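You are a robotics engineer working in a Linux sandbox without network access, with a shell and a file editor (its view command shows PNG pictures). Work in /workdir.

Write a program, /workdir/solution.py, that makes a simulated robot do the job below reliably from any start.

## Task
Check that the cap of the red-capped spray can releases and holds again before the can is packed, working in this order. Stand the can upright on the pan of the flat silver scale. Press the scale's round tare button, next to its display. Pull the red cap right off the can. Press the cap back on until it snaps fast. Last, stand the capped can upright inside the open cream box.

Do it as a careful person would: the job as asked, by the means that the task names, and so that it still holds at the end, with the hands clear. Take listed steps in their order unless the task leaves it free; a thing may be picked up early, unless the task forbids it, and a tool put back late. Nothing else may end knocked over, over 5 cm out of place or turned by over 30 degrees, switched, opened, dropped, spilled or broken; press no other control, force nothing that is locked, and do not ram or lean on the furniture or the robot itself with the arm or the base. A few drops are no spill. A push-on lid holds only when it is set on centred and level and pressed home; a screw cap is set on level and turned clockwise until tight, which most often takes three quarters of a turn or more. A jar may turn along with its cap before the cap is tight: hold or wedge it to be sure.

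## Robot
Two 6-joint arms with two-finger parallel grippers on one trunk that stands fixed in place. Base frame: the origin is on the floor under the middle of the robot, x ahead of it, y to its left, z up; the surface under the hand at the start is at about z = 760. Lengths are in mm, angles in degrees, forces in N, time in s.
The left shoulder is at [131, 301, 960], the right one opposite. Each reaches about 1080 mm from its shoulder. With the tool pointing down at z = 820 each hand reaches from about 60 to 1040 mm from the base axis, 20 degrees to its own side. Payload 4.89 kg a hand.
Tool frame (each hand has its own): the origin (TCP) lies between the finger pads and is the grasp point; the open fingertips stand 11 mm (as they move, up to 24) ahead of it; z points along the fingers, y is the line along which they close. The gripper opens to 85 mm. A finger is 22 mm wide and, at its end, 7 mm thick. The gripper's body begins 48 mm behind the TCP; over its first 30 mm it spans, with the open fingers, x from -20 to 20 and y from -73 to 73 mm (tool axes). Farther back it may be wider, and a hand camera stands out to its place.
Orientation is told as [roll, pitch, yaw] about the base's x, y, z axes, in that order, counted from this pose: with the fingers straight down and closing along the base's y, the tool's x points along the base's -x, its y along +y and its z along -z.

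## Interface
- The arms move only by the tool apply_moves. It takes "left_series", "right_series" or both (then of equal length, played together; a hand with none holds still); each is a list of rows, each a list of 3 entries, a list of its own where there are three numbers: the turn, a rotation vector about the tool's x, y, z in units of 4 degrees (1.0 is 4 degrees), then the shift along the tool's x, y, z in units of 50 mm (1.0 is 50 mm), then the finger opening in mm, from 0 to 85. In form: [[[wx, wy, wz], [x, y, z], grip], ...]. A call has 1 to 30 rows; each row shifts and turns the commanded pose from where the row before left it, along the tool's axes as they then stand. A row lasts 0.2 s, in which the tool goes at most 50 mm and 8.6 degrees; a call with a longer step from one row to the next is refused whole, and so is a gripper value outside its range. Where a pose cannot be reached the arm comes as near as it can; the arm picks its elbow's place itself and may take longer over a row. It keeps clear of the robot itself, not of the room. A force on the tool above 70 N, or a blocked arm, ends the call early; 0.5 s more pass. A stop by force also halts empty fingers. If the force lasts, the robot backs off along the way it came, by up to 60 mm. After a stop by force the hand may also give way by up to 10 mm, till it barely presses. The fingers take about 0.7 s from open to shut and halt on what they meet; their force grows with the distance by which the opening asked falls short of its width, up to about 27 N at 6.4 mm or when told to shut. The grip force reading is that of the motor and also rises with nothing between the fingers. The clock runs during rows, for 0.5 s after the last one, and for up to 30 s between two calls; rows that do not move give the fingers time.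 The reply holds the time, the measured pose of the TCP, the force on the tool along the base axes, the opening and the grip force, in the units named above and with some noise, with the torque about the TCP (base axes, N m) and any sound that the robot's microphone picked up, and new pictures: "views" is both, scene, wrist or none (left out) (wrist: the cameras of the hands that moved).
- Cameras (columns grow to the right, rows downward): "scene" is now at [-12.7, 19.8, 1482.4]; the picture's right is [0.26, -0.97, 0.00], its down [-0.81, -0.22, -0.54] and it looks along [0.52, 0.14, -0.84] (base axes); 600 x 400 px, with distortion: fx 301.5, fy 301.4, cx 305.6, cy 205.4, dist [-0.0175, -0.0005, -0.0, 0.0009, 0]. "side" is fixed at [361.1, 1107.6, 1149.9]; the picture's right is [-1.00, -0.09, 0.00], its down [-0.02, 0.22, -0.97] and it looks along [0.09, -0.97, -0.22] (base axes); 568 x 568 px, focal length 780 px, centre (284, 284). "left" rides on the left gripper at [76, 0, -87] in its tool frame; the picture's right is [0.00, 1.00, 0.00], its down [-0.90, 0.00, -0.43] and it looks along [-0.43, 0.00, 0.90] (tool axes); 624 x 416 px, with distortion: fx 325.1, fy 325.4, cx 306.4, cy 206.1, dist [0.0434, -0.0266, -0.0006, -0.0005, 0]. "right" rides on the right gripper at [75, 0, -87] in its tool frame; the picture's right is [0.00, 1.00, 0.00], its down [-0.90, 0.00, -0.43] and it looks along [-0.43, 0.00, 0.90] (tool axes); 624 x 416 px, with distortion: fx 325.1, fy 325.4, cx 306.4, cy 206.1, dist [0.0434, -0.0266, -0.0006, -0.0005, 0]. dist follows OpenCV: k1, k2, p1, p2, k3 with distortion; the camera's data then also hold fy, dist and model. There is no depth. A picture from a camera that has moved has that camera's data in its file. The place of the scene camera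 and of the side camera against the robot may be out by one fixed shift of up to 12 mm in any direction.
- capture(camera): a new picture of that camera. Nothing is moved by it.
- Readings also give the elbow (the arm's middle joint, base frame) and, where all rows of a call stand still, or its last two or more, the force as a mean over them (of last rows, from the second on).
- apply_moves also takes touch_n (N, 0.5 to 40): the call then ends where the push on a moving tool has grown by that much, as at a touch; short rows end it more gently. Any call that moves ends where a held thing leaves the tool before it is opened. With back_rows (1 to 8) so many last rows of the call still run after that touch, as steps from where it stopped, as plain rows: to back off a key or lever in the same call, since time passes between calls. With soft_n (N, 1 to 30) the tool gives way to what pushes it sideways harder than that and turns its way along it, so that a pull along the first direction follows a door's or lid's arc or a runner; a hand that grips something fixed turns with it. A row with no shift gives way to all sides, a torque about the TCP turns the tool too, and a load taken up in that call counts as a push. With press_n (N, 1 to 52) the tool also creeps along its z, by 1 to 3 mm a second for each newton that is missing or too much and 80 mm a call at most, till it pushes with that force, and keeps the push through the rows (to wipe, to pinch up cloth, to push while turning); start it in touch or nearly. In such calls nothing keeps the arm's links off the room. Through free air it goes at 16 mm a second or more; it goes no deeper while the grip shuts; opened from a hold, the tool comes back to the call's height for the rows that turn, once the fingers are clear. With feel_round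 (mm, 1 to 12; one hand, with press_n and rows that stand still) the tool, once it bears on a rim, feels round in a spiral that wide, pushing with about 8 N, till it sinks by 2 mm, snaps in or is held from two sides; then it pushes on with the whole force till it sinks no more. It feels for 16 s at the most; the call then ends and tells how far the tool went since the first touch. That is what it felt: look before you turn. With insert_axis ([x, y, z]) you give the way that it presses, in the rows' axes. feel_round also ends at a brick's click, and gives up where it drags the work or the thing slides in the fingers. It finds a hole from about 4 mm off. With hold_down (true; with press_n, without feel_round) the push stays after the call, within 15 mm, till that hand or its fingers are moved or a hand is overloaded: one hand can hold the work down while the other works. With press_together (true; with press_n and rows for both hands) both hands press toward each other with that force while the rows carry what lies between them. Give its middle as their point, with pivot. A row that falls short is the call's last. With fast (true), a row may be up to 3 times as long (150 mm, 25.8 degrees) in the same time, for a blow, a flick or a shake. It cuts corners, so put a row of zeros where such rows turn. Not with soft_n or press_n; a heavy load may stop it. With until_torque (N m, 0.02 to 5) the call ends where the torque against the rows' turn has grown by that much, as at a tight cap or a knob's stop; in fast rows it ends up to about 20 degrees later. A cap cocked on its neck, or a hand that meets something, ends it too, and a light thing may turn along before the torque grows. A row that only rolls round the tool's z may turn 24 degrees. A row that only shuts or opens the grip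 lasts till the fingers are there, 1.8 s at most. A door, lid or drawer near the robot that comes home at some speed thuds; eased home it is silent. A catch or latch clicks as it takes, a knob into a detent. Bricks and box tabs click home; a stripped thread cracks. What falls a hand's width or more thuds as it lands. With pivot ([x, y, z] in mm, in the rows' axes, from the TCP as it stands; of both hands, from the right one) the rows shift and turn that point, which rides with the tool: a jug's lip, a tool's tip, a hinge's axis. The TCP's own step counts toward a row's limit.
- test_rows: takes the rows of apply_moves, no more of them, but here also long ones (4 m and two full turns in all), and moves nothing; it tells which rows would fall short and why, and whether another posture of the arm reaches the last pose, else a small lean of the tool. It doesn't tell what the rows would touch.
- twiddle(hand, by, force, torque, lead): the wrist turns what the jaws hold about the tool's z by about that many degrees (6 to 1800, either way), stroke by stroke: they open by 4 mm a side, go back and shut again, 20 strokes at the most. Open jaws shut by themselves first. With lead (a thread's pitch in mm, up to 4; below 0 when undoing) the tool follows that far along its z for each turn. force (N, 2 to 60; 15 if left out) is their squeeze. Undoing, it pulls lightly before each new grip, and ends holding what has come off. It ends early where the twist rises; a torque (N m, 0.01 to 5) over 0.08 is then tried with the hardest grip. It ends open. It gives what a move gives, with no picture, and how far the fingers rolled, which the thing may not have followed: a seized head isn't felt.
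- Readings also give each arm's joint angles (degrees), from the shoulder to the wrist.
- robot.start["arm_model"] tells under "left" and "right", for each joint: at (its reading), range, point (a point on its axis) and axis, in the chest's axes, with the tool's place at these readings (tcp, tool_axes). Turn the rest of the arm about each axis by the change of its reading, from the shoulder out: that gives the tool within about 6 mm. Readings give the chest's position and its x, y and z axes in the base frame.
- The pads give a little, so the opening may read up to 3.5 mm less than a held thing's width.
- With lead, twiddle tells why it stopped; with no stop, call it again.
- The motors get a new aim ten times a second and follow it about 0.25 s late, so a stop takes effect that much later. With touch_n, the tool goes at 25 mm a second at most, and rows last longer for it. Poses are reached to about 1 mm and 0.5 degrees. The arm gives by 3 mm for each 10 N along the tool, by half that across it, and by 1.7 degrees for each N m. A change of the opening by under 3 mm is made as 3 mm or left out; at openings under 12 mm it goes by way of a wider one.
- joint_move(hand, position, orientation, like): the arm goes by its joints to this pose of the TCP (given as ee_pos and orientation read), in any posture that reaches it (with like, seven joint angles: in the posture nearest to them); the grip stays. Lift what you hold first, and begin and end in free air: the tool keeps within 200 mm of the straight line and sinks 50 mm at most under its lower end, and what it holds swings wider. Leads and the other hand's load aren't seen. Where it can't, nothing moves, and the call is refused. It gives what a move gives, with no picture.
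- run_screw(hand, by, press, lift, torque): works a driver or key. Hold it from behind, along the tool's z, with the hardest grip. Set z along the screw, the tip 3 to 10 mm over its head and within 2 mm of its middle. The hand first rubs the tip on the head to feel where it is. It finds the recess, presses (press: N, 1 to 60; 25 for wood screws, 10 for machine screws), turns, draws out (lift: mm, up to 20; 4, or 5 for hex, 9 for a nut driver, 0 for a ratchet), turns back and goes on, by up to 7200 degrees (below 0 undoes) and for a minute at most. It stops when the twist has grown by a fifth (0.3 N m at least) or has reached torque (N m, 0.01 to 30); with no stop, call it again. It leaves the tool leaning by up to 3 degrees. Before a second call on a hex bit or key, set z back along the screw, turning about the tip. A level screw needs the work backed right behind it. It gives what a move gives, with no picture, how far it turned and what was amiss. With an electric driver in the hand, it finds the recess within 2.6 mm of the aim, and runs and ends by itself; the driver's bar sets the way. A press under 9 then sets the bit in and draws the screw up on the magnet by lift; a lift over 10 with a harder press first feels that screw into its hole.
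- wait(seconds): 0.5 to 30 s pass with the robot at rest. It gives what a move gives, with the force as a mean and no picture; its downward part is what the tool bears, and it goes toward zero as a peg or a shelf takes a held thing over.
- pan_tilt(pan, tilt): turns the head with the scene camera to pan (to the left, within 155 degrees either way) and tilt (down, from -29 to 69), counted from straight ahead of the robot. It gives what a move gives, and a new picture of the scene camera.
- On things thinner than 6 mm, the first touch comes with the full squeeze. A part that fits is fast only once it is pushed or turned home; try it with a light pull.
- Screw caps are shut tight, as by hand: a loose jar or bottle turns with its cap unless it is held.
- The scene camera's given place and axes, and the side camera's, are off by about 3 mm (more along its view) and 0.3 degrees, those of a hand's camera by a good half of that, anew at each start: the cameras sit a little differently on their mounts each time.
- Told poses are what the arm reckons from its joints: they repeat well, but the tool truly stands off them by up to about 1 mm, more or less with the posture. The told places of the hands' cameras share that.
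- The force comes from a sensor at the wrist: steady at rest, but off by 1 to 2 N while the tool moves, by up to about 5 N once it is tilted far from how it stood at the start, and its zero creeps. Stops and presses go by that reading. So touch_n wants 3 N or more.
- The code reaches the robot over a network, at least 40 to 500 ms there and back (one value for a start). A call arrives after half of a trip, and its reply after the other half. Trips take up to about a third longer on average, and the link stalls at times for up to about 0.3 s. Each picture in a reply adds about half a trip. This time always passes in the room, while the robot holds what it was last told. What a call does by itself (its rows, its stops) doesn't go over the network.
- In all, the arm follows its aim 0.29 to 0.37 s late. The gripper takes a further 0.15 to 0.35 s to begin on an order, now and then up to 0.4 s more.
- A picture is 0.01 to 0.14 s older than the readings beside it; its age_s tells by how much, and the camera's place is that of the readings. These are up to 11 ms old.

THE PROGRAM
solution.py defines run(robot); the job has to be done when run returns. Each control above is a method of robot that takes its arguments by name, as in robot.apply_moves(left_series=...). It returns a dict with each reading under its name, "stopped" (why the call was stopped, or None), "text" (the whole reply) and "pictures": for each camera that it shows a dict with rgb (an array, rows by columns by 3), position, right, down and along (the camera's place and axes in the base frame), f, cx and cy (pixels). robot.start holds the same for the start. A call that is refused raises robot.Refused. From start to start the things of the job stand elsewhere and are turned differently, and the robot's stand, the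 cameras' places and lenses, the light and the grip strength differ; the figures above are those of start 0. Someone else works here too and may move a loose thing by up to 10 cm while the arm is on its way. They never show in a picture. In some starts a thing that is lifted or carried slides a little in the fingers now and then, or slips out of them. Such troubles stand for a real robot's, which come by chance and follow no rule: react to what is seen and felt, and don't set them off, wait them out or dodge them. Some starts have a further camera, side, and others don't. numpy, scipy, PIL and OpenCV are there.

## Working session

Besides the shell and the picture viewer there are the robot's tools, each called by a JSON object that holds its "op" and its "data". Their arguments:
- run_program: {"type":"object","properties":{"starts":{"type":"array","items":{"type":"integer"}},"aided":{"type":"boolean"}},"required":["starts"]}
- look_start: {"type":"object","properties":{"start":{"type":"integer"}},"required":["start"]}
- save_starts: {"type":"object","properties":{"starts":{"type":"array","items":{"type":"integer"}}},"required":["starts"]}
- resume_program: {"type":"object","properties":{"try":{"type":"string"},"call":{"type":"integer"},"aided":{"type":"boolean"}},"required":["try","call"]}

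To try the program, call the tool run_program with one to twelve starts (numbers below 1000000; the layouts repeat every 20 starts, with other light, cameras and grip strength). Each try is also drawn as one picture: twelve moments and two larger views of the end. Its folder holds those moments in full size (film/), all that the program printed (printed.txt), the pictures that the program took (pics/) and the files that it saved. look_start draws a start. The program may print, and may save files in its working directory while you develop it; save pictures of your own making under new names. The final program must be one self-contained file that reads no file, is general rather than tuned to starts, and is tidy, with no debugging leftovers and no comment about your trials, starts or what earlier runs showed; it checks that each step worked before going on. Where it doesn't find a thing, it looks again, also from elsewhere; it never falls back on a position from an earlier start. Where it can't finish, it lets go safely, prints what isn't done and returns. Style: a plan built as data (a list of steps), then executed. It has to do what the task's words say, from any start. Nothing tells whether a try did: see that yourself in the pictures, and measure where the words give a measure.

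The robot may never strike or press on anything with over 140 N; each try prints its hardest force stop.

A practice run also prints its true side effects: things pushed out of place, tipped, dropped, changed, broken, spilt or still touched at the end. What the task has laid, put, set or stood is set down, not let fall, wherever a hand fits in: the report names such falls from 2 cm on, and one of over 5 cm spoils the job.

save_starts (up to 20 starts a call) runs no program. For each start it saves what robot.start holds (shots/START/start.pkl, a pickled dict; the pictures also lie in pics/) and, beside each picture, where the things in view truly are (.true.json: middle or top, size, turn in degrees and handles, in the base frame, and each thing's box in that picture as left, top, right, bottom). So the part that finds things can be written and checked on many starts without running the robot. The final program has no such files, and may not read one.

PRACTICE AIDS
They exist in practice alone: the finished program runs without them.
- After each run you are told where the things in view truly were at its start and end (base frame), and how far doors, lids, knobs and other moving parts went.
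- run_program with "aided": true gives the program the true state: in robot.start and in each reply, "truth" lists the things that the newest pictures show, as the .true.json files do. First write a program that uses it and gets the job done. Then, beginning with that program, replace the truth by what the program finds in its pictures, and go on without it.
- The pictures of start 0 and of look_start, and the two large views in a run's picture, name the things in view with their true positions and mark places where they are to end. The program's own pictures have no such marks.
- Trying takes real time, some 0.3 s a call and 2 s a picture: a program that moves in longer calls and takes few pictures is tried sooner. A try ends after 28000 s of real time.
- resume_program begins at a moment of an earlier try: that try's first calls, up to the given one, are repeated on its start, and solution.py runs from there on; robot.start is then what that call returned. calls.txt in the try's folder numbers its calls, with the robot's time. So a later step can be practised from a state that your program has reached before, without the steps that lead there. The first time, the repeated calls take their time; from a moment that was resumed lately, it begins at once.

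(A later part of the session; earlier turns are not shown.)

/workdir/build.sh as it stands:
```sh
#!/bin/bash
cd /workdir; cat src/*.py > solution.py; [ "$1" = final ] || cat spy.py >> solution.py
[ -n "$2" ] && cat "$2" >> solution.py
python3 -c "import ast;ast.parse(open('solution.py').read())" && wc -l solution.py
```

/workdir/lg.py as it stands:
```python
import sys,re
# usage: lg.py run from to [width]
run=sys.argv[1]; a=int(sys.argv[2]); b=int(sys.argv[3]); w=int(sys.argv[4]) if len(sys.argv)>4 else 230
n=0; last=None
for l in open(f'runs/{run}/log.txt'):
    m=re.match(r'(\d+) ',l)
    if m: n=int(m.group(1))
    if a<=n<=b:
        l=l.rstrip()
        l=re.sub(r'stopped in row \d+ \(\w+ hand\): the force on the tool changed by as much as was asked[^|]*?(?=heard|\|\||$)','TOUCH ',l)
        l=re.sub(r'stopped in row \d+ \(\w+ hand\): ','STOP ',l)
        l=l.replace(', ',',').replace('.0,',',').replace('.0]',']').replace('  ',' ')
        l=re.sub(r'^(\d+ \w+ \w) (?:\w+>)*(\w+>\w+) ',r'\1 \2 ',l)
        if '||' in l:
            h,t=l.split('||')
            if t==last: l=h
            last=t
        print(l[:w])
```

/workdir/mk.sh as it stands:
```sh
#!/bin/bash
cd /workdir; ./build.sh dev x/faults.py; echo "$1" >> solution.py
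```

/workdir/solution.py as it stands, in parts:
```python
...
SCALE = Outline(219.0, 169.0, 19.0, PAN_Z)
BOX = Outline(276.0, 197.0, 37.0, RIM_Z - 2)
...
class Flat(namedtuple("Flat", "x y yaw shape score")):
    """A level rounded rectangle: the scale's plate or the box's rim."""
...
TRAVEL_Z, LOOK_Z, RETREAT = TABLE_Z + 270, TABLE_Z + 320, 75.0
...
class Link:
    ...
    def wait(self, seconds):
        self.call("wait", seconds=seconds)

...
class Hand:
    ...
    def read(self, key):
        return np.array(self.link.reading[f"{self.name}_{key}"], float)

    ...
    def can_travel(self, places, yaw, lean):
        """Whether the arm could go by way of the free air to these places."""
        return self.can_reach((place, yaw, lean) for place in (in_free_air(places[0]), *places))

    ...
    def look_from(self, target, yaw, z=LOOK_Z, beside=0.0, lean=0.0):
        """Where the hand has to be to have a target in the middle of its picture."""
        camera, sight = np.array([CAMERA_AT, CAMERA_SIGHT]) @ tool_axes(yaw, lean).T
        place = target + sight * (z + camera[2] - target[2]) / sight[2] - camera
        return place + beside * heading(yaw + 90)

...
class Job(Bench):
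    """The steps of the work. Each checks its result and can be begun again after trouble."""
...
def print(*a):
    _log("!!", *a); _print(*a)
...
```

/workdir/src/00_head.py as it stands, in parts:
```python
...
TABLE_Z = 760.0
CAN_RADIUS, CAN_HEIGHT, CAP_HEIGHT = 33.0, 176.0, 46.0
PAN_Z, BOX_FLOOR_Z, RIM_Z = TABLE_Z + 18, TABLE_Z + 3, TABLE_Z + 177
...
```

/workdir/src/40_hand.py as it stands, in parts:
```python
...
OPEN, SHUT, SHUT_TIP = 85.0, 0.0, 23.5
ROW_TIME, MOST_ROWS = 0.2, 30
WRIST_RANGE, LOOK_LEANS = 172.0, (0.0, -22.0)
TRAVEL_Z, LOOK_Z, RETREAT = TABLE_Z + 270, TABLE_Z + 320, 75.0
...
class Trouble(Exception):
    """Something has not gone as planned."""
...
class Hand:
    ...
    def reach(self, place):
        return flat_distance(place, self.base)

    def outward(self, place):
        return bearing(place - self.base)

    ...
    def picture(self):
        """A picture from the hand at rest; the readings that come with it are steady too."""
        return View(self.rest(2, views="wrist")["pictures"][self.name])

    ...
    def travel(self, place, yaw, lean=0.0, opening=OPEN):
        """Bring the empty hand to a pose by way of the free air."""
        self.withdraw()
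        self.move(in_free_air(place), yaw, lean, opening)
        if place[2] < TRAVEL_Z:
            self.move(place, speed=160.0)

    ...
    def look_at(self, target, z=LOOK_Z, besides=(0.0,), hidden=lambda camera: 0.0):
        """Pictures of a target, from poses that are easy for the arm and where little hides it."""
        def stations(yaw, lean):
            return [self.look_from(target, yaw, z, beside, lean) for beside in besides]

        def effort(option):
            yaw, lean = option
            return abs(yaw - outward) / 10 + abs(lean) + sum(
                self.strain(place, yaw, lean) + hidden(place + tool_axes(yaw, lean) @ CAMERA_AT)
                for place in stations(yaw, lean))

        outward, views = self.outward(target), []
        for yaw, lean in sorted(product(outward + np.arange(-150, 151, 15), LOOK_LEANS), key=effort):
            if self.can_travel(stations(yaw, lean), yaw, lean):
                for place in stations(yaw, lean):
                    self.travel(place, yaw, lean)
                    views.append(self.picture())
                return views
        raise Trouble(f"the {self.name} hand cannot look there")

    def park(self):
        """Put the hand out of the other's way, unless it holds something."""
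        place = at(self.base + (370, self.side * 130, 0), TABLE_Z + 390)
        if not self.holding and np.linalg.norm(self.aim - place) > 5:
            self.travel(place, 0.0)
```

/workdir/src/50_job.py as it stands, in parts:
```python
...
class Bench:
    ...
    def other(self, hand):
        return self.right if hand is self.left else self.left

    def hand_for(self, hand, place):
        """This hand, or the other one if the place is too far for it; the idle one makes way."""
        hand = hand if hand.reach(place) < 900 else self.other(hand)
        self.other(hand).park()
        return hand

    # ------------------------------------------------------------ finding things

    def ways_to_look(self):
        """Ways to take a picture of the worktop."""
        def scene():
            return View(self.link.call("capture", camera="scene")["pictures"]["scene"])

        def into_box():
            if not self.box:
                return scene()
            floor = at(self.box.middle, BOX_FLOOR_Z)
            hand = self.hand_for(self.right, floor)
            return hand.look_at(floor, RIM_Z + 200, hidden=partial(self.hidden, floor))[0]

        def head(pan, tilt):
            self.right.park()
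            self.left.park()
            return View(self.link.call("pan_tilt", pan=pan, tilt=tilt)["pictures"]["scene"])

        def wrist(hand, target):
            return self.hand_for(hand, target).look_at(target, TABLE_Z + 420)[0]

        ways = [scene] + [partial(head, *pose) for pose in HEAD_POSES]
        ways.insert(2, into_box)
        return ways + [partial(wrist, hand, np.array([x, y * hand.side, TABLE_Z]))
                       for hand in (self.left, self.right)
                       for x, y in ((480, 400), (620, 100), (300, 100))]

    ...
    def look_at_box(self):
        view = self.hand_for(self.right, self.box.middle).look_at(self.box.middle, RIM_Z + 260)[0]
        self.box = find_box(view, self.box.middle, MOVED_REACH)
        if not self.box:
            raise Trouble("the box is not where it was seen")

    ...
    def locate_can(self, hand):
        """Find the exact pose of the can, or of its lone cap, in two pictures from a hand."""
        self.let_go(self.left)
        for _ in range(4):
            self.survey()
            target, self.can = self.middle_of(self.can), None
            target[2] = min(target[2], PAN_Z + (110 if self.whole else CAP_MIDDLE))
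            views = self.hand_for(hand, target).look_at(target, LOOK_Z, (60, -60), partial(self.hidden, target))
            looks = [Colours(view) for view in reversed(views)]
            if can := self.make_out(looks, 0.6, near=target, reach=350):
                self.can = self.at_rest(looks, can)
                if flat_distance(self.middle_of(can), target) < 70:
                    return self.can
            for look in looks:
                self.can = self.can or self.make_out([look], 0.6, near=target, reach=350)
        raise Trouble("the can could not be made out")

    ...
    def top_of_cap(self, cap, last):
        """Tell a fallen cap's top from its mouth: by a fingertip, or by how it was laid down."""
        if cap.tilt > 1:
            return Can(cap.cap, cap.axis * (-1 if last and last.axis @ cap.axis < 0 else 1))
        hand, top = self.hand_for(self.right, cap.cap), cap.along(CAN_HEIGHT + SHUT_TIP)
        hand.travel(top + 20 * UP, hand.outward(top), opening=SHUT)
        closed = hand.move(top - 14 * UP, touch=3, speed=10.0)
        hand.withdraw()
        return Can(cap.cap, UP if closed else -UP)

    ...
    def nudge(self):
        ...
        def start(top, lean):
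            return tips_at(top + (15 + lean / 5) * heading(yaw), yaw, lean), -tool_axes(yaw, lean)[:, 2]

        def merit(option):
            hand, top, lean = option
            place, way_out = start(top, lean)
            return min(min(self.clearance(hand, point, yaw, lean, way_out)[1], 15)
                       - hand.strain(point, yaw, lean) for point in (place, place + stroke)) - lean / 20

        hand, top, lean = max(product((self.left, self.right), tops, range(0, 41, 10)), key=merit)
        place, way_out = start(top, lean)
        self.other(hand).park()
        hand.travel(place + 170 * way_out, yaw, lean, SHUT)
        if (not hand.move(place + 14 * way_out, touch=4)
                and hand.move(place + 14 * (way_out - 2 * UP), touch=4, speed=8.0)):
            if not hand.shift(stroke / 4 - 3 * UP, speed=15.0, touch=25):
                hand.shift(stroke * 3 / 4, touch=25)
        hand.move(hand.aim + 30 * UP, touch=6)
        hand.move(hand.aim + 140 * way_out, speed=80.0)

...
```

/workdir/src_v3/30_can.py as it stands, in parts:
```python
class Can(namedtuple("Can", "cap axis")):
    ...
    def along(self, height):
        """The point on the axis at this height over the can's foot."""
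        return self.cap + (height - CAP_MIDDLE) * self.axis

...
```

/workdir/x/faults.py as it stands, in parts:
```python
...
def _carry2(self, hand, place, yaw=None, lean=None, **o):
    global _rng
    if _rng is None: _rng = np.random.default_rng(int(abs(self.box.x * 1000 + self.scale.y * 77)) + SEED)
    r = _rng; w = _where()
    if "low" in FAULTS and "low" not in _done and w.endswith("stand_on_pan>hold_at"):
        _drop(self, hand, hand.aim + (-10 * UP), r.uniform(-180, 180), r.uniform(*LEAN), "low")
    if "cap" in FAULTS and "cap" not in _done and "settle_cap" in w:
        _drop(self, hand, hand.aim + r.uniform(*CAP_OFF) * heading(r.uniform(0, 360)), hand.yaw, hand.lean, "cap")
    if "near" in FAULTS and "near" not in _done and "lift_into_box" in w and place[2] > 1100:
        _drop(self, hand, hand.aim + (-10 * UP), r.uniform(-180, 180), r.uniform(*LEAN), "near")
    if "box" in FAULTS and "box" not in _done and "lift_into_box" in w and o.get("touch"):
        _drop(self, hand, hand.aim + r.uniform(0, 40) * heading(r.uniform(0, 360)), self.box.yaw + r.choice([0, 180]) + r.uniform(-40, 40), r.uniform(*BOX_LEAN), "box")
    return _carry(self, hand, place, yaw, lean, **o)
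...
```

{"op": "run_program", "data": {"starts": [5,19,13,14,16], "aided": true}}

```text
start 5: the program ran to its end; ended at 390 s after 202 calls; force stops 0; side effects: none; picture: runs/027_start5/film.png
truly, at the start (base frame, mm): penetrating oil can middle [538.0, 94.0, 841.0], turned -7.0 degrees; kitchen scale pan top [568.0, 270.0, 778.0], turned -90.0 degrees; kitchen scale tare button middle [464.0, 215.0, 779.0], slid to -0.0 (shut 0.0, open 2.0); A-marked box top [520.0, -194.0, 763.0], turned 69.0 degrees; A-marked box rear latch middle [571.0, -63.0, 911.0], turned to 165.0 degrees (shut 0.0, open 165.0); grey latch tongue middle [575.0, -54.0, 904.0], turned to 0.0 degrees (shut 0.0, open 20.0); A-marked box front latch middle [469.0, -325.0, 911.0], turned to 165.0 degrees (shut 0.0, open 165.0); A-marked box middle [520.0, -194.0, 848.0], turned 69.0 degrees; grey latch tongue middle [465.0, -334.0, 904.0], turned to 0.0 degrees (shut 0.0, open 20.0); lid middle [538.0, 94.0, 913.0], turned -7.0 degrees; kitchen scale middle [550.0, 270.0, 769.0], turned -90.0 degrees; loading pin middle [890.0, 270.0, 855.0], turned -70.0 degrees
truly, at the end (base frame, mm): penetrating oil can middle [518.0, -190.0, 844.0], turned -78.0 degrees; kitchen scale pan top [568.0, 270.0, 778.0], turned -90.0 degrees; kitchen scale tare button middle [464.0, 215.0, 779.0], slid to -0.0 (shut 0.0, open 2.0); grey latch tongue middle [465.0, -334.0, 904.0], turned to 0.0 degrees (shut 0.0, open 20.0); A-marked box front latch middle [469.0, -325.0, 911.0], turned to 165.0 degrees (shut 0.0, open 165.0); lid middle [518.0, -190.0, 916.0], turned -78.0 degrees
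truly, parts that move: kitchen scale tare button slides from 0 (shut) to 2 (open) mm: -0 at the start, -0 to 1 on the way, -0 at the end; A-marked box rear latch turns from 0 (shut) to 165 (open) degrees: 165 at the start, 165 to 165 on the way, 165 at the end; grey latch tongue turns from 0 (shut) to 20 (open) degrees: 0 at the start, 0 to 0 on the way, 0 at the end; A-marked box front latch turns from 0 (shut) to 165 (open) degrees: 165 at the start, 165 to 165 on the way, 165 at the end; grey latch tongue turns from 0 (shut) to 20 (open) degrees: 0 at the start, 0 to 0 on the way, 0 at the end; grey latch tongue turns from 0 (shut) to 20 (open) degrees: 0 at the start, 0 to 0 on the way, 0 at the end; grey strap end turns from 0 (shut) to 33 (open) degrees: -0 at the start, -0 to -0 on the way, -0 at the end
stand the can in the box: dropped on purpose
stand the can in the box: the right hand lost what it held
Done: the capped can stands in the box.

start 19: the program ran to its end; ended at 760 s after 764 calls; force stops 0; side effects: lubricant tipped; lubricant was dropped, not set down; picture: runs/027_start19/film.png
truly, at the start (base frame, mm): penetrating oil can middle [285.0, -147.0, 841.0], turned -100.0 degrees; kitchen scale pan top [518.0, 220.0, 778.0], turned -90.0 degrees; kitchen scale tare button middle [414.0, 165.0, 779.0], slid to -0.0 (shut 0.0, open 2.0); A-marked box top [521.0, -188.0, 763.0], turned 133.0 degrees; A-marked box front latch middle [617.0, -291.0, 911.0], turned to 165.0 degrees (shut 0.0, open 165.0); grey latch tongue middle [624.0, -298.0, 904.0], turned to 0.0 degrees (shut 0.0, open 20.0); kitchen scale middle [500.0, 220.0, 769.0], turned -90.0 degrees; A-marked box rear latch middle [425.0, -85.0,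 911.0], turned to 165.0 degrees (shut 0.0, open 165.0); grey latch tongue middle [418.0, -78.0, 904.0], turned to 0.0 degrees (shut 0.0, open 20.0); A-marked box middle [521.0, -188.0, 848.0], turned 133.0 degrees; loading pin middle [840.0, 220.0, 855.0], turned -70.0 degrees; lid middle [285.0, -147.0, 913.0], turned -100.0 degrees
truly, at the end (base frame, mm): penetrating oil can middle [221.0, 421.0, 793.0], turned -14.0 degrees; kitchen scale pan top [518.0, 220.0, 778.0], turned -90.0 degrees; kitchen scale tare button middle [414.0, 165.0, 779.0], slid to -0.0 (shut 0.0, open 2.0); kitchen scale middle [500.0, 220.0, 769.0], turned -90.0 degrees; grey latch tongue middle [418.0, -78.0, 904.0], turned to 0.0 degrees (shut 0.0, open 20.0); A-marked box rear latch middle [425.0, -85.0, 911.0], turned to 165.0 degrees (shut 0.0, open 165.0); lid middle [239.0, 491.0, 793.0], turned -14.0 degrees
truly, parts that move: kitchen scale tare button slides from 0 (shut) to 2 (open) mm: -0 at the start, -0 to 1.2 on the way, -0 at the end; A-marked box front latch turns from 0 (shut) to 165 (open) degrees: 165 at the start, 165 to 165 on the way, 165 at the end; grey latch tongue turns from 0 (shut) to 20 (open) degrees: 0 at the start, 0 to 0 on the way, 0 at the end; A-marked box rear latch turns from 0 (shut) to 165 (open) degrees: 165 at the start, 165 to 165 on the way, 165 at the end; grey latch tongue turns from 0 (shut) to 20 (open) degrees: 0 at the start, 0 to 0 on the way, 0 at the end; grey latch tongue turns from 0 (shut) to 20 (open) degrees: 0 at the start, 0 to 0 on the way, 0 at the end
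stand the can in the box: the right hand lost what it held
stand the can in the box: the right hand fell short of its aim
stand the can in the box: the right hand cannot look there
stand the can in the box: the right hand cannot look there
stand the can in the box: the right hand cannot look there
stand the can in the box: the right hand cannot look there
stand the can in the box: the right hand cannot look there
stand the can in the box: the right hand cannot look there
stand the can in the box: the right hand cannot look there
stand the can in the box: the right hand cannot look there
stand the can in the box: the right hand cannot look there
stand the can in the box: the right hand cannot look there
Not done: stand the can in the box

start 13: the program ran to its end; ended at 381 s after 204 calls; force stops 0; side effects: none; picture: runs/027_start13/film.png
truly, at the start (base frame, mm): penetrating oil can middle [379.0, -183.0, 841.0], turned 157.0 degrees; kitchen scale pan top [518.0, 220.0, 778.0], turned -90.0 degrees; kitchen scale tare button middle [414.0, 165.0, 779.0], slid to -0.0 (shut 0.0, open 2.0); A-marked box top [512.0, -411.0, 763.0], turned -49.0 degrees; A-marked box rear latch middle [605.0, -516.0, 911.0], turned to 165.0 degrees (shut 0.0, open 165.0); grey latch tongue middle [612.0, -524.0, 904.0], turned to 0.0 degrees (shut 0.0, open 20.0); A-marked box front latch middle [419.0, -306.0, 911.0], turned to 165.0 degrees (shut 0.0, open 165.0); grey latch tongue middle [412.0, -298.0, 904.0], turned to 0.0 degrees (shut 0.0, open 20.0); A-marked box middle [512.0, -411.0, 848.0], turned -49.0 degrees; lid middle [379.0, -183.0, 913.0], turned 157.0 degrees; kitchen scale middle [500.0, 220.0, 769.0], turned -90.0 degrees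; collar grip middle [846.0, -512.0, 802.0], turned to -0.0 degrees (shut 0.0, open 40.0); collar grip middle [831.0, -483.0, 775.0], turned to -0.0 degrees (shut 0.0, open 40.0); spring collar middle [826.0, -520.0, 791.0], turned 163.0 degrees; spring collar middle [827.0, -507.0, 771.0], turned -134.0 degrees
truly, at the end (base frame, mm): penetrating oil can middle [513.0, -412.0, 844.0], turned 169.0 degrees; kitchen scale pan top [518.0, 220.0, 778.0], turned -90.0 degrees; kitchen scale tare button middle [414.0, 165.0, 779.0], slid to -0.0 (shut 0.0, open 2.0); lid middle [513.0, -412.0, 916.0], turned 170.0 degrees; A-marked box rear latch middle [605.0, -516.0, 911.0], turned to 165.0 degrees (shut 0.0, open 165.0); grey latch tongue middle [612.0, -524.0, 904.0], turned to 0.0 degrees (shut 0.0, open 20.0); A-marked box front latch middle [419.0, -306.0, 911.0], turned to 165.0 degrees (shut 0.0, open 165.0); A-marked box middle [512.0, -411.0, 848.0], turned -49.0 degrees; grey latch tongue middle [412.0, -298.0, 904.0], turned to 0.0 degrees (shut 0.0, open 20.0)
truly, parts that move: kitchen scale tare button slides from 0 (shut) to 2 (open) mm: -0 at the start, -0 to 1.1 on the way, -0 at the end; A-marked box rear latch turns from 0 (shut) to 165 (open) degrees: 165 at the start, 165 to 165 on the way, 165 at the end; grey latch tongue turns from 0 (shut) to 20 (open) degrees: 0 at the start, 0 to 0 on the way, 0 at the end; A-marked box front latch turns from 0 (shut) to 165 (open) degrees: 165 at the start, 165 to 165 on the way, 165 at the end; grey latch tongue turns from 0 (shut) to 20 (open) degrees: 0 at the start, 0 to 0 on the way, 0 at the end; collar grip turns from 0 (shut) to 40 (open) degrees: -0 at the start, -0 to -0 on the way, -0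 at the end; collar grip turns from 0 (shut) to 40 (open) degrees: -0 at the start, -0 to -0 on the way, -0 at the end; grey strap end turns from 0 (shut) to 33 (open) degrees: -0 at the start, -0 to -0 on the way, -0 at the end
stand the can in the box: dropped on purpose
stand the can in the box: the left hand lost what it held
Done: the capped can stands in the box.

start 14: the program ran to its end; ended at 431 s after 232 calls; force stops 0; side effects: none; picture: runs/027_start14/film.png
truly, at the start (base frame, mm): penetrating oil can middle [441.0, -27.0, 841.0], turned 17.0 degrees; kitchen scale pan top [518.0, 270.0, 778.0], turned -90.0 degrees; kitchen scale tare button middle [414.0, 215.0, 779.0], slid to -0.0 (shut 0.0, open 2.0); A-marked box top [524.0, -278.0, 763.0], turned 128.0 degrees; A-marked box rear latch middle [436.0, -168.0, 911.0], turned to 165.0 degrees (shut 0.0, open 165.0); grey latch tongue middle [430.0, -160.0, 904.0], turned to 0.0 degrees (shut 0.0, open 20.0); lid middle [441.0, -27.0, 913.0], turned 17.0 degrees; A-marked box middle [524.0, -278.0, 848.0], turned 128.0 degrees; A-marked box front latch middle [611.0, -388.0, 911.0], turned to 165.0 degrees (shut 0.0, open 165.0); grey latch tongue middle [618.0, -396.0, 904.0], turned to 0.0 degrees (shut 0.0, open 20.0); kitchen scale middle [500.0, 270.0, 769.0], turned -90.0 degrees; loading pin middle [840.0, 270.0, 855.0], turned -70.0 degrees
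truly, at the end (base frame, mm): penetrating oil can middle [524.0, -280.0, 844.0], turned 19.0 degrees; kitchen scale pan top [518.0, 270.0, 778.0], turned -90.0 degrees; kitchen scale tare button middle [414.0, 215.0, 779.0], slid to -0.0 (shut 0.0, open 2.0); A-marked box front latch middle [611.0, -388.0, 911.0], turned to 165.0 degrees (shut 0.0, open 165.0); grey latch tongue middle [618.0, -396.0, 904.0], turned to 0.0 degrees (shut 0.0, open 20.0); lid middle [524.0, -280.0, 916.0], turned 19.0 degrees; A-marked box middle [524.0, -278.0, 848.0], turned 128.0 degrees
truly, parts that move: kitchen scale tare button slides from 0 (shut) to 2 (open) mm: -0 at the start, -0 to 1.3 on the way, -0 at the end; A-marked box rear latch turns from 0 (shut) to 165 (open) degrees: 165 at the start, 165 to 165 on the way, 165 at the end; grey latch tongue turns from 0 (shut) to 20 (open) degrees: 0 at the start, 0 to 0 on the way, 0 at the end; A-marked box front latch turns from 0 (shut) to 165 (open) degrees: 165 at the start, 165 to 165 on the way, 165 at the end; grey latch tongue turns from 0 (shut) to 20 (open) degrees: 0 at the start, 0 to 0 on the way, 0 at the end; grey latch tongue turns from 0 (shut) to 20 (open) degrees: 0 at the start, 0 to 0 on the way, 0 at the end; grey strap end turns from 0 (shut) to 33 (open) degrees: -0 at the start, -0 to -0 on the way, -0 at the end; collar grip turns from 0 (shut) to 40 (open) degrees: -0 at the start, -0 to -0 on the way, -0 at the end
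stand the can in the box: dropped on purpose
stand the can in the box: the left hand lost what it held
stand the can in the box: the left hand lost what it held
Done: the capped can stands in the box.

start 16: the program ran to its end; ended at 406 s after 181 calls; force stops 0; side effects: none; picture: runs/027_start16/film.png
truly, at the start (base frame, mm): penetrating oil can middle [301.0, 185.0, 841.0], turned -173.0 degrees; kitchen scale pan top [518.0, 320.0, 778.0], turned -90.0 degrees; kitchen scale tare button middle [414.0, 265.0, 779.0], slid to -0.0 (shut 0.0, open 2.0); A-marked box top [534.0, -63.0, 763.0], turned 10.0 degrees; A-marked box front latch middle [396.0, -89.0, 911.0], turned to 165.0 degrees (shut 0.0, open 165.0); grey latch tongue middle [386.0, -90.0, 904.0], turned to 0.0 degrees (shut 0.0, open 20.0); A-marked box rear latch middle [672.0, -38.0, 911.0], turned to 165.0 degrees (shut 0.0, open 165.0); A-marked box middle [534.0, -63.0, 848.0], turned 10.0 degrees; grey latch tongue middle [682.0, -36.0, 904.0], turned to 0.0 degrees (shut 0.0, open 20.0); lid middle [301.0, 185.0, 913.0], turned -173.0 degrees; kitchen scale middle [500.0, 320.0, 769.0], turned -90.0 degrees; 1.25 kg weight plate middle [878.0, 597.0, 785.0], turned 5.0 degrees; loading pin middle [840.0, 320.0, 855.0], turned -70.0 degrees; 2.5 kg weight plate middle [880.0, 600.0, 769.0], turned -65.0 degrees
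truly, at the end (base frame, mm): penetrating oil can middle [537.0, -66.0, 844.0], turned 175.0 degrees; kitchen scale pan top [518.0, 320.0, 778.0], turned -90.0 degrees; kitchen scale tare button middle [414.0, 265.0, 779.0], slid to -0.0 (shut 0.0, open 2.0); kitchen scale middle [500.0, 320.0, 769.0], turned -90.0 degrees
truly, parts that move: kitchen scale tare button slides from 0 (shut) to 2 (open) mm: -0 at the start, -0 to 1.4 on the way, -0 at the end; A-marked box front latch turns from 0 (shut) to 165 (open) degrees: 165 at the start, 165 to 165 on the way, 165 at the end; grey latch tongue turns from 0 (shut) to 20 (open) degrees: 0 at the start, 0 to 0 on the way, 0 at the end; A-marked box rear latch turns from 0 (shut) to 165 (open) degrees: 165 at the start, 165 to 165 on the way, 165 at the end; grey latch tongue turns from 0 (shut) to 20 (open) degrees: 0 at the start, 0 to 0 on the way, 0 at the end; grey latch tongue turns from 0 (shut) to 20 (open) degrees: 0 at the start, 0 to 0 on the way, 0 at the end; grey strap end turns from 0 (shut) to 33 (open) degrees: -0 at the start, -0 to -0 on the way, -0 at the end; A-marked box lid handle slides from 0 (shut) to 22 (open) mm: -0 at the start, -0 to -0 on the way, -0 at the end
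stand the can in the box: dropped on purpose
Done: the capped can stands in the box.
```

```bash
cd /workdir && python3 lg.py 027_start19 98 150 210 | grep -v "^[0-9]* test" | head -70; python3 ev.py 027
```

```text
98 appl r confirm_can>picture t218 [520.2,222.9,928.3] [-0.4,0,54.8] F [0.5,-0.2,0.3] g 84.8 0.1 || can [518,222,859] 0 lid [518,222,931] 0 box [521,-188] 133.0
   = refine_can xy Can[519.1,223,931] ax[0,0,1] [[0.88,0.57]]
99 appl r take>set_fingers t221 [520,223.1,928.4] [-0.4,0,54.8] F [-0.3,-0.3,2.9] g 65.9 23.7 || can [519,221,859] 0 lid [519,221,931] 0 box [521,-188] 133.0
100 appl r take>picture t222 [520,223.1,928.4] [-0.4,0,54.8] F [-0.6,-0.1,3] g 65.9 23.2 
   = refine_can xy Can[518.2,220.7,934.4] ax[-0.01,0,1] [[0.96,0]]
101 appl r fetch>lift t225 [520.1,223.4,977.1] [0.2,-0.3,54.3] F [0,0.1,-3.6] g 65.9 23.6 || can [519,222,908] 1 lid [519,221,980] 1 box [521,-188] 133.0
102 appl r check_load>picture t226 [520.1,223.4,977] [0.2,-0.3,54.3] F [-0.4,0.1,-3.8] g 65.9 24.0 
   = refine_can xy Can[518.4,220.9,982.5] ax[-0,-0.01,1] [[0.95,0]]
103 appl r lift_into_box>hold_at t229 [521.3,123.8,978.6] [0.1,0.2,54.3] F [0.3,0.3,0.1] g 0.0 13.7 STOP the held thing left the tool; the commanded pose is now the measured one heard: thud || can [462,345,805]
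!! stand the can in the box: the right hand lost what it held
104 appl r regroup>withdraw t230 [521.2,123.7,1029.7] [0.1,0.2,54.3] F [0.1,0,-0.4] g 0.0 18.5 || can [220,421,793] 90 lid [238,491,793] 90 box [521,-188] 133.0
105 wait r regroup t233 [521.3,123.7,1029.7] [0.1,0.3,54.3] F [0.5,-0.1,-0.5] g 0.0 18.2 || can [221,421,793] 90 lid [239,491,793] 90 box [521,-188] 133.0
107 appl r look_at>travel t237 [441.3,-228.7,1197.2] [0,-0.3,26.6] F [0.2,0.7,-0.5] g 84.8 0.0 
108 appl r look_at>picture t238 [441.6,-228.5,1197.2] [-0.1,-0.1,26.6] F [0.6,0.9,-0.6] g 84.8 0.1 
   = find_box Flat(523.6,-188.5,133.3 s0.94)
110 appl r look_at>travel t242 [438.5,118.6,1079.9] [0.3,0,49.9] F [-0.2,0,-0.2] g 84.8 0.0 
111 appl r look_at>picture t243 [438.7,118.3,1080.1] [0.3,-0.1,49.9] F [-0.5,-0.2,-0.1] g 84.8 0.1 
112 appl r look_at>travel t245 [528.9,40.4,1080.6] [-0.1,0.2,49.4] F [0.1,0.6,-0.9] g 84.8 0.0 
113 appl r look_at>picture t246 [528.9,40.5,1080.7] [-0.3,0.2,49.4] F [-0.1,0.3,-1.1] g 84.8 0.0 
   = find_can None
   = find_can None
   = find_can Can[211.5,417.1,753.9] ax[-0.93,0.3,-0.21] [[0.63,0.1]]
119 appl r look_at>travel t252 [248.9,269.9,1080.4] [0,0.1,105.2] F [0.3,-0.3,-0.9] g 84.8 0.0 
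120 appl r look_at>picture t254 [249.2,269.6,1080.5] [0.1,0,105.1] F [-0.2,0.4,0] g 84.8 0.0 
121 appl r look_at>travel t256 [365.7,301.1,1079.5] [-0.2,-0.1,105.2] F [-0.3,0,0.1] g 84.8 0.0 
122 appl r look_at>picture t257 [365.2,300.8,1080.1] [-0.4,-0.1,105.2] F [0,0.1,0.2] g 84.8 0.0 
   = find_can Can[238.3,491.1,791.8] ax[0.24,0.97,-0.02] [[0.87,0.96],[0.91,0.84]]
   = refine_can xy Can[238.6,491.2,793] ax[0.24,0.97,0] [[0.88,0.95],[0.95,0.83]]
027_start13 calls 204 OK boxes  [104] FAULT near [513.0, -124.0, 968.0] -32 43; [109] stand the can in the box: dropped on purpose; [134] stand the can in the box: the left hand lost what it held
027_start14 calls 232 OK boxes  [103] FAULT near [520.0, 13.0, 969.0] -82 33; [108] stand the can in the box: dropped on purpose; [138] stand the can in the box: the left hand lost what it held; [163] stand the can in the box: the left hand lost what it held
027_start16 calls 181 OK boxes  [103] FAULT near [527.0, 176.0, 968.0] -14 48; [108] stand the can in the box: dropped on purpose
027_start19 calls 722 FAIL boxes  [103] stand the can in the box: the right hand lost what it held; [165] stand the can in the box: the right hand fell short of its aim; [182] stand the can in the box: the right hand cannot look there; [241] stand the can in the box: the right hand cannot look there; [302] stand the can in the box: the right hand cannot look there; [366] stand the can in the box: the right hand cannot look there; [426] stand the can in the box: the right hand cannot look there; [480] stand the can in the box: the right hand cannot look there; [546] stand the can in the box: the right hand cannot look there; [6
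027_start5 calls 202 OK boxes  [104] FAULT near [549.0, 91.0, 972.0] -11 40; [109] stand the can in the box: dropped on purpose; [160] stand the can in the box: the right hand lost what it held
```

```bash
cd /workdir && python3 lg.py 027_start19 123 185 200 | awk '/ test /{t++; next} {if(t){print "   ("t" test_rows)"; t=0} print}'; grep -n "" runs/027_start19/calls.txt | sed -n '170,173p' | cut -c1-400; cat kin.py | head -60
```

```text
   (40 test_rows)
163 appl r nudge>travel t277 [207.4,426.4,1030.3] [0.2,-0.3,165.9] F [1,0.2,-0.5] g 0.0 19.2 
164 appl r nudge>travel t278 [206.8,425.3,1020.1] [-0.3,0.2,166.4] F [0.2,-0.8,0] g 0.0 19.2 
165 appl r make_ready>nudge t280 [207.2,425.3,1002.7] [-0.2,0.1,166.3] F [0,-0.4,-0.5] g 0.0 19.4 
!! stand the can in the box: the right hand fell short of its aim
166 appl r regroup>withdraw t282 [207.4,425.6,1029.6] [0.3,0.1,166.3] F [0.1,0.7,0.1] g 0.0 18.9 
167 wait r regroup t284 [207.4,425.5,1029.7] [0.3,0.1,166.3] F [0.1,0.5,-0.3] g 0.0 19.8 
   (13 test_rows)
181 appl r look_at>travel t294 [562.7,-270.2,1196.3] [-0.3,-0.3,116.5] F [-0.2,0.6,-0.6] g 84.8 0.0 
182 appl r look_at>picture t295 [562.7,-270.1,1196.3] [-0.3,-0.2,116.5] F [0.1,0.6,-0.5] g 84.8 0.0 
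   = find_box Flat(521.1,-189.1,133.2 s0.98)
170:170 285.5 s test_rows
171:171 285.9 s test_rows
172:172 286.2 s test_rows
173:173 286.6 s test_rows
import numpy as np
from scipy.spatial.transform import Rotation as Rot
from scipy.optimize import least_squares
R0=np.diag([-1.,1,-1])
def fk(m,q,chest=(0,0,960)):
    R=np.eye(3); t=np.zeros(3); pts=[]
    for a,p,ax,qq in zip(m['at'],m['point'],m['axis'],q):
        p=np.array(p); pts.append(R@p+t+chest)
        Rj=Rot.from_rotvec(np.array(ax)*np.radians(qq-a)).as_matrix()
        t=R@(p-Rj@p)+t; R=R@Rj
    return R@np.array(m['tcp'])+t+chest, R@np.array(m['tool_axes']).T, np.array(pts)
def ik(m,p,R,q0):
    idx=[0,1,3,4,5,6]
    def full(x):
        q=np.zeros(7); q[idx]=x; return q
    def f(x):
        pp,RR,_=fk(m,full(x))
        return np.r_[pp-p,300*Rot.from_matrix(RR@R.T).as_rotvec()]
    r=least_squares(f,np.array(q0)[idx])
    return full(r.x),np.linalg.norm(r.fun)
def tool(az,lean):
    """tool leaning by lean degrees from straight down toward azimuth az; camera (x) on the side it leans to (up)"""
    return Rot.from_euler('z',az,degrees=True).as_matrix()@Rot.from_euler('y',-lean,degrees=True).as_matrix()@np.diag([1.,-1,-1])
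def path(m,p0,R0_,p1,R1,q,n=12):
    rv=Rot.from_matrix(R1@R0_.T).as_rotvec()
    for k in range(1,n+1):
        s=k/n
        q,e=ik(m,p0+(p1-p0)*s,Rot.from_rotvec(rv*s).as_matrix()@R0_,q)
    return q,e
```

```bash
cd /workdir && python3 lg.py 027_start19 182 245 200 | awk '/ test /{t++; next} {if(t){print "   ("t" test_rows)"; t=0} print}' | head; ./build.sh dev; cat >> solution.py <<'EOF'

def _run(robot):
    job = Job(robot); h = job.right
    job.box = Flat(521.1,-189.1,133.2,BOX,1); job.scale = Flat(500,220,0,SCALE,1)
    job.link.wait(0.5)
    print(h.read("joint angles"), job.left.read("joint angles"), job.left.place, h.base)
    call = job.link.call
    def c(control, **a):
        r = call(control, **a)
        if control == "test_rows": print(r["text"][:420].replace("\n", " | "))
        return r
    job.link.call = c
    t = np.array([221, 421, 793.0])
    for yaw in (105, 80):
        st = [h.look_from(t, yaw, LOOK_Z, b, 0.0) for b in (60, -60)]
        print(yaw, np.round(st), h.can_travel(st, yaw, 0.0))
EOF
```

```text
182 appl r look_at>picture t295 [562.7,-270.1,1196.3] [-0.3,-0.2,116.5] F [0.1,0.6,-0.5] g 84.8 0.0 || can [221,421,793] 90 lid [239,491,793] 90 box [521,-188] 133.0
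   = find_box Flat(521.1,-189.1,133.2 s0.98)
   (42 test_rows)
!! stand the can in the box: the right hand cannot look there
225 wait r regroup t314 [562.7,-270.1,1196.3] [-0.3,-0.2,116.5] F [0.3,0.1,-0.6] g 84.8 0.1 
226 appl r park>travel t318 [429.9,-549.5,1151.2] [-0.2,0,0] F [0.9,1.1,0] g 84.8 0.1 
227 pan_ r regroup>survey t320 [430.1,-549.4,1151.2] [-0.3,0,0.1] F [0.9,0.9,0] g 84.8 0.0 
   = find_can None
   (1 test_rows)
229 appl r look_at>travel t323 [528.8,-186.3,1137] [0.3,22,26.6] F [0,-0.6,-0.1] g 84.8 0.0 
1576 solution.py
```

{"op": "resume_program", "data": {"try": "runs/027_start19", "call": 182, "aided": true}}

```text
start 19: the program ran to its end; ended at 298 s after 3 calls; force stops 0; side effects: lubricant tipped; lubricant was dropped, not set down; picture: runs/028_start19/film.png
truly, at the start (base frame, mm): penetrating oil can middle [285.0, -147.0, 841.0], turned -100.0 degrees; kitchen scale pan top [518.0, 220.0, 778.0], turned -90.0 degrees; kitchen scale tare button middle [414.0, 165.0, 779.0], slid to -0.0 (shut 0.0, open 2.0); A-marked box top [521.0, -188.0, 763.0], turned 133.0 degrees; A-marked box front latch middle [617.0, -291.0, 911.0], turned to 165.0 degrees (shut 0.0, open 165.0); grey latch tongue middle [624.0, -298.0, 904.0], turned to 0.0 degrees (shut 0.0, open 20.0); kitchen scale middle [500.0, 220.0, 769.0], turned -90.0 degrees; A-marked box rear latch middle [425.0, -85.0, 911.0], turned to 165.0 degrees (shut 0.0, open 165.0); grey latch tongue middle [418.0, -78.0, 904.0], turned to 0.0 degrees (shut 0.0, open 20.0); A-marked box middle [521.0, -188.0, 848.0], turned 133.0 degrees; loading pin middle [840.0, 220.0, 855.0], turned -70.0 degrees; lid middle [285.0, -147.0, 913.0], turned -100.0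 degrees
truly, at the end (base frame, mm): penetrating oil can middle [221.0, 421.0, 793.0], turned -14.0 degrees; kitchen scale pan top [518.0, 220.0, 778.0], turned -90.0 degrees; kitchen scale tare button middle [414.0, 165.0, 779.0], slid to -0.0 (shut 0.0, open 2.0); A-marked box top [521.0, -188.0, 763.0], turned 133.0 degrees; A-marked box front latch middle [617.0, -291.0, 911.0], turned to 165.0 degrees (shut 0.0, open 165.0); grey latch tongue middle [624.0, -298.0, 904.0], turned to 0.0 degrees (shut 0.0, open 20.0); A-marked box middle [521.0, -188.0, 848.0], turned 133.0 degrees; A-marked box rear latch middle [425.0, -85.0, 911.0], turned to 165.0 degrees (shut 0.0, open 165.0); grey latch tongue middle [418.0, -78.0, 904.0], turned to 0.0 degrees (shut 0.0, open 20.0); lid middle [239.0, 491.0, 793.0], turned -14.0 degrees
truly, parts that move: kitchen scale tare button slides from 0 (shut) to 2 (open) mm: -0 at the start, -0 to 1.2 on the way, -0 at the end; A-marked box front latch turns from 0 (shut) to 165 (open) degrees: 165 at the start, 165 to 165 on the way, 165 at the end; grey latch tongue turns from 0 (shut) to 20 (open) degrees: 0 at the start, 0 to 0 on the way, 0 at the end; A-marked box rear latch turns from 0 (shut) to 165 (open) degrees: 165 at the start, 165 to 165 on the way, 165 at the end; grey latch tongue turns from 0 (shut) to 20 (open) degrees: 0 at the start, 0 to 0 on the way, 0 at the end; grey latch tongue turns from 0 (shut) to 20 (open) degrees: 0 at the start, 0 to 0 on the way, 0 at the end
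[   1.7    2.4    0.    79.8   82.4   89.7 -114.8] [-39.2 -16.5   0.  103.   86.3  90.3 -39.3] [ 430.5  550.7 1149.2] [  60.  -419.9  960. ]
right hand would fall short: row 5, 6, 7 (row 5: the arm would meet the other arm; short by 67.0 mm and 1.0 degrees; another posture of the arm reaches the last pose)
105 [[ 190.  306. 1080.]
 [ 306.  337. 1080.]] False
right hand would fall short: row 5, 6, 7 (row 5: the arm would meet the other arm; short by 127.0 mm and 6.0 degrees; another posture of the arm reaches the last pose)
80 [[ 144.  330. 1080.]
 [ 262.  309. 1080.]] False
```

```bash
cd /workdir && python3 - <<'EOF'
p='src/40_hand.py'
s=open(p).read()
s=s.replace("LOOK_LEANS = 172.0, (0.0, -22.0)","LOOK_LEANS = 172.0, (0.0, -22.0, 22.0)")
s=s.replace('''        """Pictures of a target, from poses that are easy for the arm and where little hides it."""''','''        """Pictures of a target, from easy poses where little hides it; none if the arm can't get there."""''')
old=s[s.index("        outward, views = self.outward(target), []"):s.index("    def park(self):")]
new='''        outward, views = self.outward(target), []
        for yaw, lean in sorted(product(outward + np.arange(-150, 151, 15), LOOK_LEANS), key=effort)[:20]:
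            if self.can_travel(stations(yaw, lean), yaw, lean):
                for place in stations(yaw, lean):
                    self.travel(place, yaw, lean)
                    views.append(self.picture())
                break
        return views

'''
s=s.replace(old,new)
open(p,'w').write(s)

p='src/50_job.py'
s=open(p).read()
old=s[s.index("    def hand_for(self, hand, place):"):s.index("    # ------------------------------------------------------------ finding things")]
new='''    def hands_for(self, hand, place):
        """The empty hands, this one first if the place suits it; each time the idle one makes way."""
        suits = hand.reach(place) < 900 and self.other(hand).reach(place) > 260
        for worker in (hand, self.other(hand))[::1 if suits else -1]:
            if not worker.holding:
                self.other(worker).park()
                yield worker

'''
s=s.replace(old,new)
s=s.replace('''    def ways_to_look(self):''','''    def look_at(self, hand, target, *how, **options):
        """Pictures of a target from this hand, or else from the other one."""
        for worker in self.hands_for(hand, target):
            if views := worker.look_at(target, *how, **options):
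                return views
        raise Trouble("no hand can look there")

    def ways_to_look(self):''')
s=s.replace('''            hand = self.hand_for(self.right, floor)
            return hand.look_at(floor, RIM_Z + 200, hidden=partial(self.hidden, floor))[0]''','''            return self.look_at(self.right, floor, RIM_Z + 200, hidden=partial(self.hidden, floor))[0]''')
s=s.replace("self.hand_for(hand, target).look_at(target, TABLE_Z + 420)[0]","self.look_at(hand, target, TABLE_Z + 420)[0]")
s=s.replace("self.hand_for(self.right, self.box.middle).look_at(self.box.middle, RIM_Z + 260)[0]","self.look_at(self.right, self.box.middle, RIM_Z + 260)[0]")
s=s.replace("self.hand_for(hand, target).look_at(target, LOOK_Z, (60, -60), partial(self.hidden, target))","self.look_at(hand, target, LOOK_Z, (60, -60), partial(self.hidden, target))")
s=s.replace("hand, top = self.hand_for(self.right, cap.cap), cap.along(CAN_HEIGHT + SHUT_TIP)","hand, top = next(self.hands_for(self.right, cap.cap)), cap.along(CAN_HEIGHT + SHUT_TIP)")
old=s[s.index("        hand, top, lean = max(product((self.left, self.right), tops"):s.index("        hand.travel(place + 170 * way_out, yaw, lean, SHUT)")]
new='''        options = product((self.left, self.right), tops, range(0, 61, 10))
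        for hand, top, lean in sorted(options, key=merit, reverse=True)[:40]:
            place, way_out = start(top, lean)
            self.other(hand).park()
            if hand.can_travel([place + 170 * way_out, place, place + stroke], yaw, lean):
                break
        else:
            raise Trouble("no hand can get at the can")
'''
s=s.replace(old,new)
open(p,'w').write(s)
p='x/faults.py'
s=open(p).read()
s=s.replace('w.endswith("stand_on_pan>hold_at")','"stand_on_pan" in w and w.endswith("hold_at")')
open(p,'w').write(s)
EOF
grep -n "hand_for" src/*.py; ./mk.sh 'FAULTS=(); PLAN=PACK_ONLY'
```

```text
1666 solution.py
```

{"op": "resume_program", "data": {"try": "runs/027_start19", "call": 105, "aided": true}}

```text
start 19: the program ran to its end; ended at 439 s after 124 calls; force stops 0; side effects: lubricant tipped; picture: runs/029_start19/film.png
truly, at the start (base frame, mm): penetrating oil can middle [285.0, -147.0, 841.0], turned -100.0 degrees; kitchen scale pan top [518.0, 220.0, 778.0], turned -90.0 degrees; kitchen scale tare button middle [414.0, 165.0, 779.0], slid to -0.0 (shut 0.0, open 2.0); A-marked box top [521.0, -188.0, 763.0], turned 133.0 degrees; A-marked box front latch middle [617.0, -291.0, 911.0], turned to 165.0 degrees (shut 0.0, open 165.0); grey latch tongue middle [624.0, -298.0, 904.0], turned to 0.0 degrees (shut 0.0, open 20.0); kitchen scale middle [500.0, 220.0, 769.0], turned -90.0 degrees; A-marked box rear latch middle [425.0, -85.0, 911.0], turned to 165.0 degrees (shut 0.0, open 165.0); grey latch tongue middle [418.0, -78.0, 904.0], turned to 0.0 degrees (shut 0.0, open 20.0); A-marked box middle [521.0, -188.0, 848.0], turned 133.0 degrees; loading pin middle [840.0, 220.0, 855.0], turned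 -70.0 degrees; lid middle [285.0, -147.0, 913.0], turned -100.0 degrees
truly, at the end (base frame, mm): penetrating oil can middle [251.0, 422.0, 793.0], turned 165.0 degrees; kitchen scale pan top [518.0, 220.0, 778.0], turned -90.0 degrees; kitchen scale tare button middle [414.0, 165.0, 779.0], slid to -0.0 (shut 0.0, open 2.0); lid middle [269.0, 492.0, 793.0], turned 165.0 degrees; A-marked box front latch middle [617.0, -291.0, 911.0], turned to 165.0 degrees (shut 0.0, open 165.0); grey latch tongue middle [624.0, -298.0, 904.0], turned to 0.0 degrees (shut 0.0, open 20.0); kitchen scale middle [500.0, 220.0, 769.0], turned -90.0 degrees
truly, parts that move: kitchen scale tare button slides from 0 (shut) to 2 (open) mm: -0 at the start, -0 to 1.2 on the way, -0 at the end; A-marked box front latch turns from 0 (shut) to 165 (open) degrees: 165 at the start, 165 to 165 on the way, 165 at the end; grey latch tongue turns from 0 (shut) to 20 (open) degrees: 0 at the start, 0 to 0 on the way, 0 at the end; A-marked box rear latch turns from 0 (shut) to 165 (open) degrees: 165 at the start, 165 to 165 on the way, 165 at the end; grey latch tongue turns from 0 (shut) to 20 (open) degrees: 0 at the start, 0 to 0 on the way, 0 at the end; grey latch tongue turns from 0 (shut) to 20 (open) degrees: 0 at the start, 0 to 0 on the way, 0 at the end
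stand the can in the box: the right hand fell short of its aim
stand the can in the box: the right hand fell short of its aim
stand the can in the box: the right hand fell short of its aim
stand the can in the box: the left hand lost what it held
Not done: stand the can in the box
```

```bash
cd /workdir && python3 lg.py 029_start19 0 130 175 | awk '/ test /{t++; next} {if(t){print "   ("t" test_rows)"; t=0} print}' | grep -v "picture t" | awk 'NR<=28 || NR>=78'
```

```text
1 capt s survey t-1 None None F None g None None || can [221,421,793] 90 lid [239,491,793] 90 box [521,-188] 133.0
   = find_scale Flat(504.9,209.9,0.2 s1.00)
   = find_box Flat(533.4,-198.5,133.7 s0.88)
   = find_can None
2 appl r park>travel t240 [429.1,-550.3,1150] [0.4,-0.1,0] F [0.1,0.5,-0.1] g 84.8 0.1 
3 pan_ r survey t242 [429.1,-550.3,1150.1] [0.1,-0.1,0.2] F [-0.4,0.5,-0.3] g 84.8 0.0 
   = find_can None
   (1 test_rows)
5 appl r look_at>travel t245 [398.5,-148.8,1135.8] [-0.1,0.1,-20.1] F [-0.6,-0.1,-0.2] g 84.8 0.1 
   = find_can None
7 appl r park>travel t250 [430.5,-550.2,1152] [0,-0.2,-0.1] F [0.1,0.1,-0.2] g 84.8 0.1 
8 pan_ r survey t252 [430.6,-550.1,1151.9] [-0.2,-0.2,-0.1] F [0.2,-0.1,0.1] g 84.8 0.1 
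   = find_can None
9 pan_ r survey t254 [430.6,-550,1151.9] [-0.2,-0.2,-0.1] F [0.4,0,0.5] g 84.8 0.0 
   = find_can None
10 pan_ r survey t256 [430.6,-550.1,1151.9] [-0.2,-0.2,-0.1] F [0.3,-0.4,0.5] g 84.8 0.0 
   = find_can None
   (1 test_rows)
12 appl l look_at>travel t258 [368.1,522.8,1179.7] [-0.1,-0.2,-47.8] F [0.1,-0.3,0.1] g 85.1 0.0 
   = find_can Can[237.2,487.8,795.1] ax[0.24,0.97,0.03] [[0.91,0.91]]
14 appl l park>travel t263 [430.4,551.1,1150.3] [0.2,0.4,-0.1] F [-0.5,-0.4,0.3] g 85.1 0.0 
   (1 test_rows)
16 appl r look_at>travel t266 [449.8,-236.2,1197.1] [-0.1,0,25.1] F [0.1,-0.4,0.2] g 84.8 0.1 
   = find_box Flat(523.6,-188.1,133.3 s0.94)
18 appl r park>travel t271 [430.5,-550.2,1149.9] [0,0.2,0.2] F [1,0.6,-0.7] g 84.8 0.1 
   (1 test_rows)
20 appl l look_at>travel t274 [210,691.3,1079.3] [0.4,-22.1,-75.5] F [-0.1,-1.3,-0.1] g 85.1 0.0 
22 appl l look_at>travel t283 [140.7,674.6,1079.9] [-0.1,-22,140.8] F [1.1,0,-0.1] g 85.1 0.1 
   = refine_can xy Can[260.2,479,790.7] ax[0.24,0.97,0] [[0.75,0]]
123 appl l stand_up>lift t436 [260.9,482.2,855.2] [0.1,-34.9,-103.9] F [0.5,-1.6,-1] g 0.0 9.4 STOP the held thing left the tool; the commanded pose is now the measured one ||
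!! stand the can in the box: the left hand lost what it held
124 appl l let_go>withdraw t438 [260.6,481.6,1030.1] [0.1,-34.8,-103.9] F [0.2,-2.1,-1.3] g 0.0 17.8 
!! Not done: stand the can in the box
```

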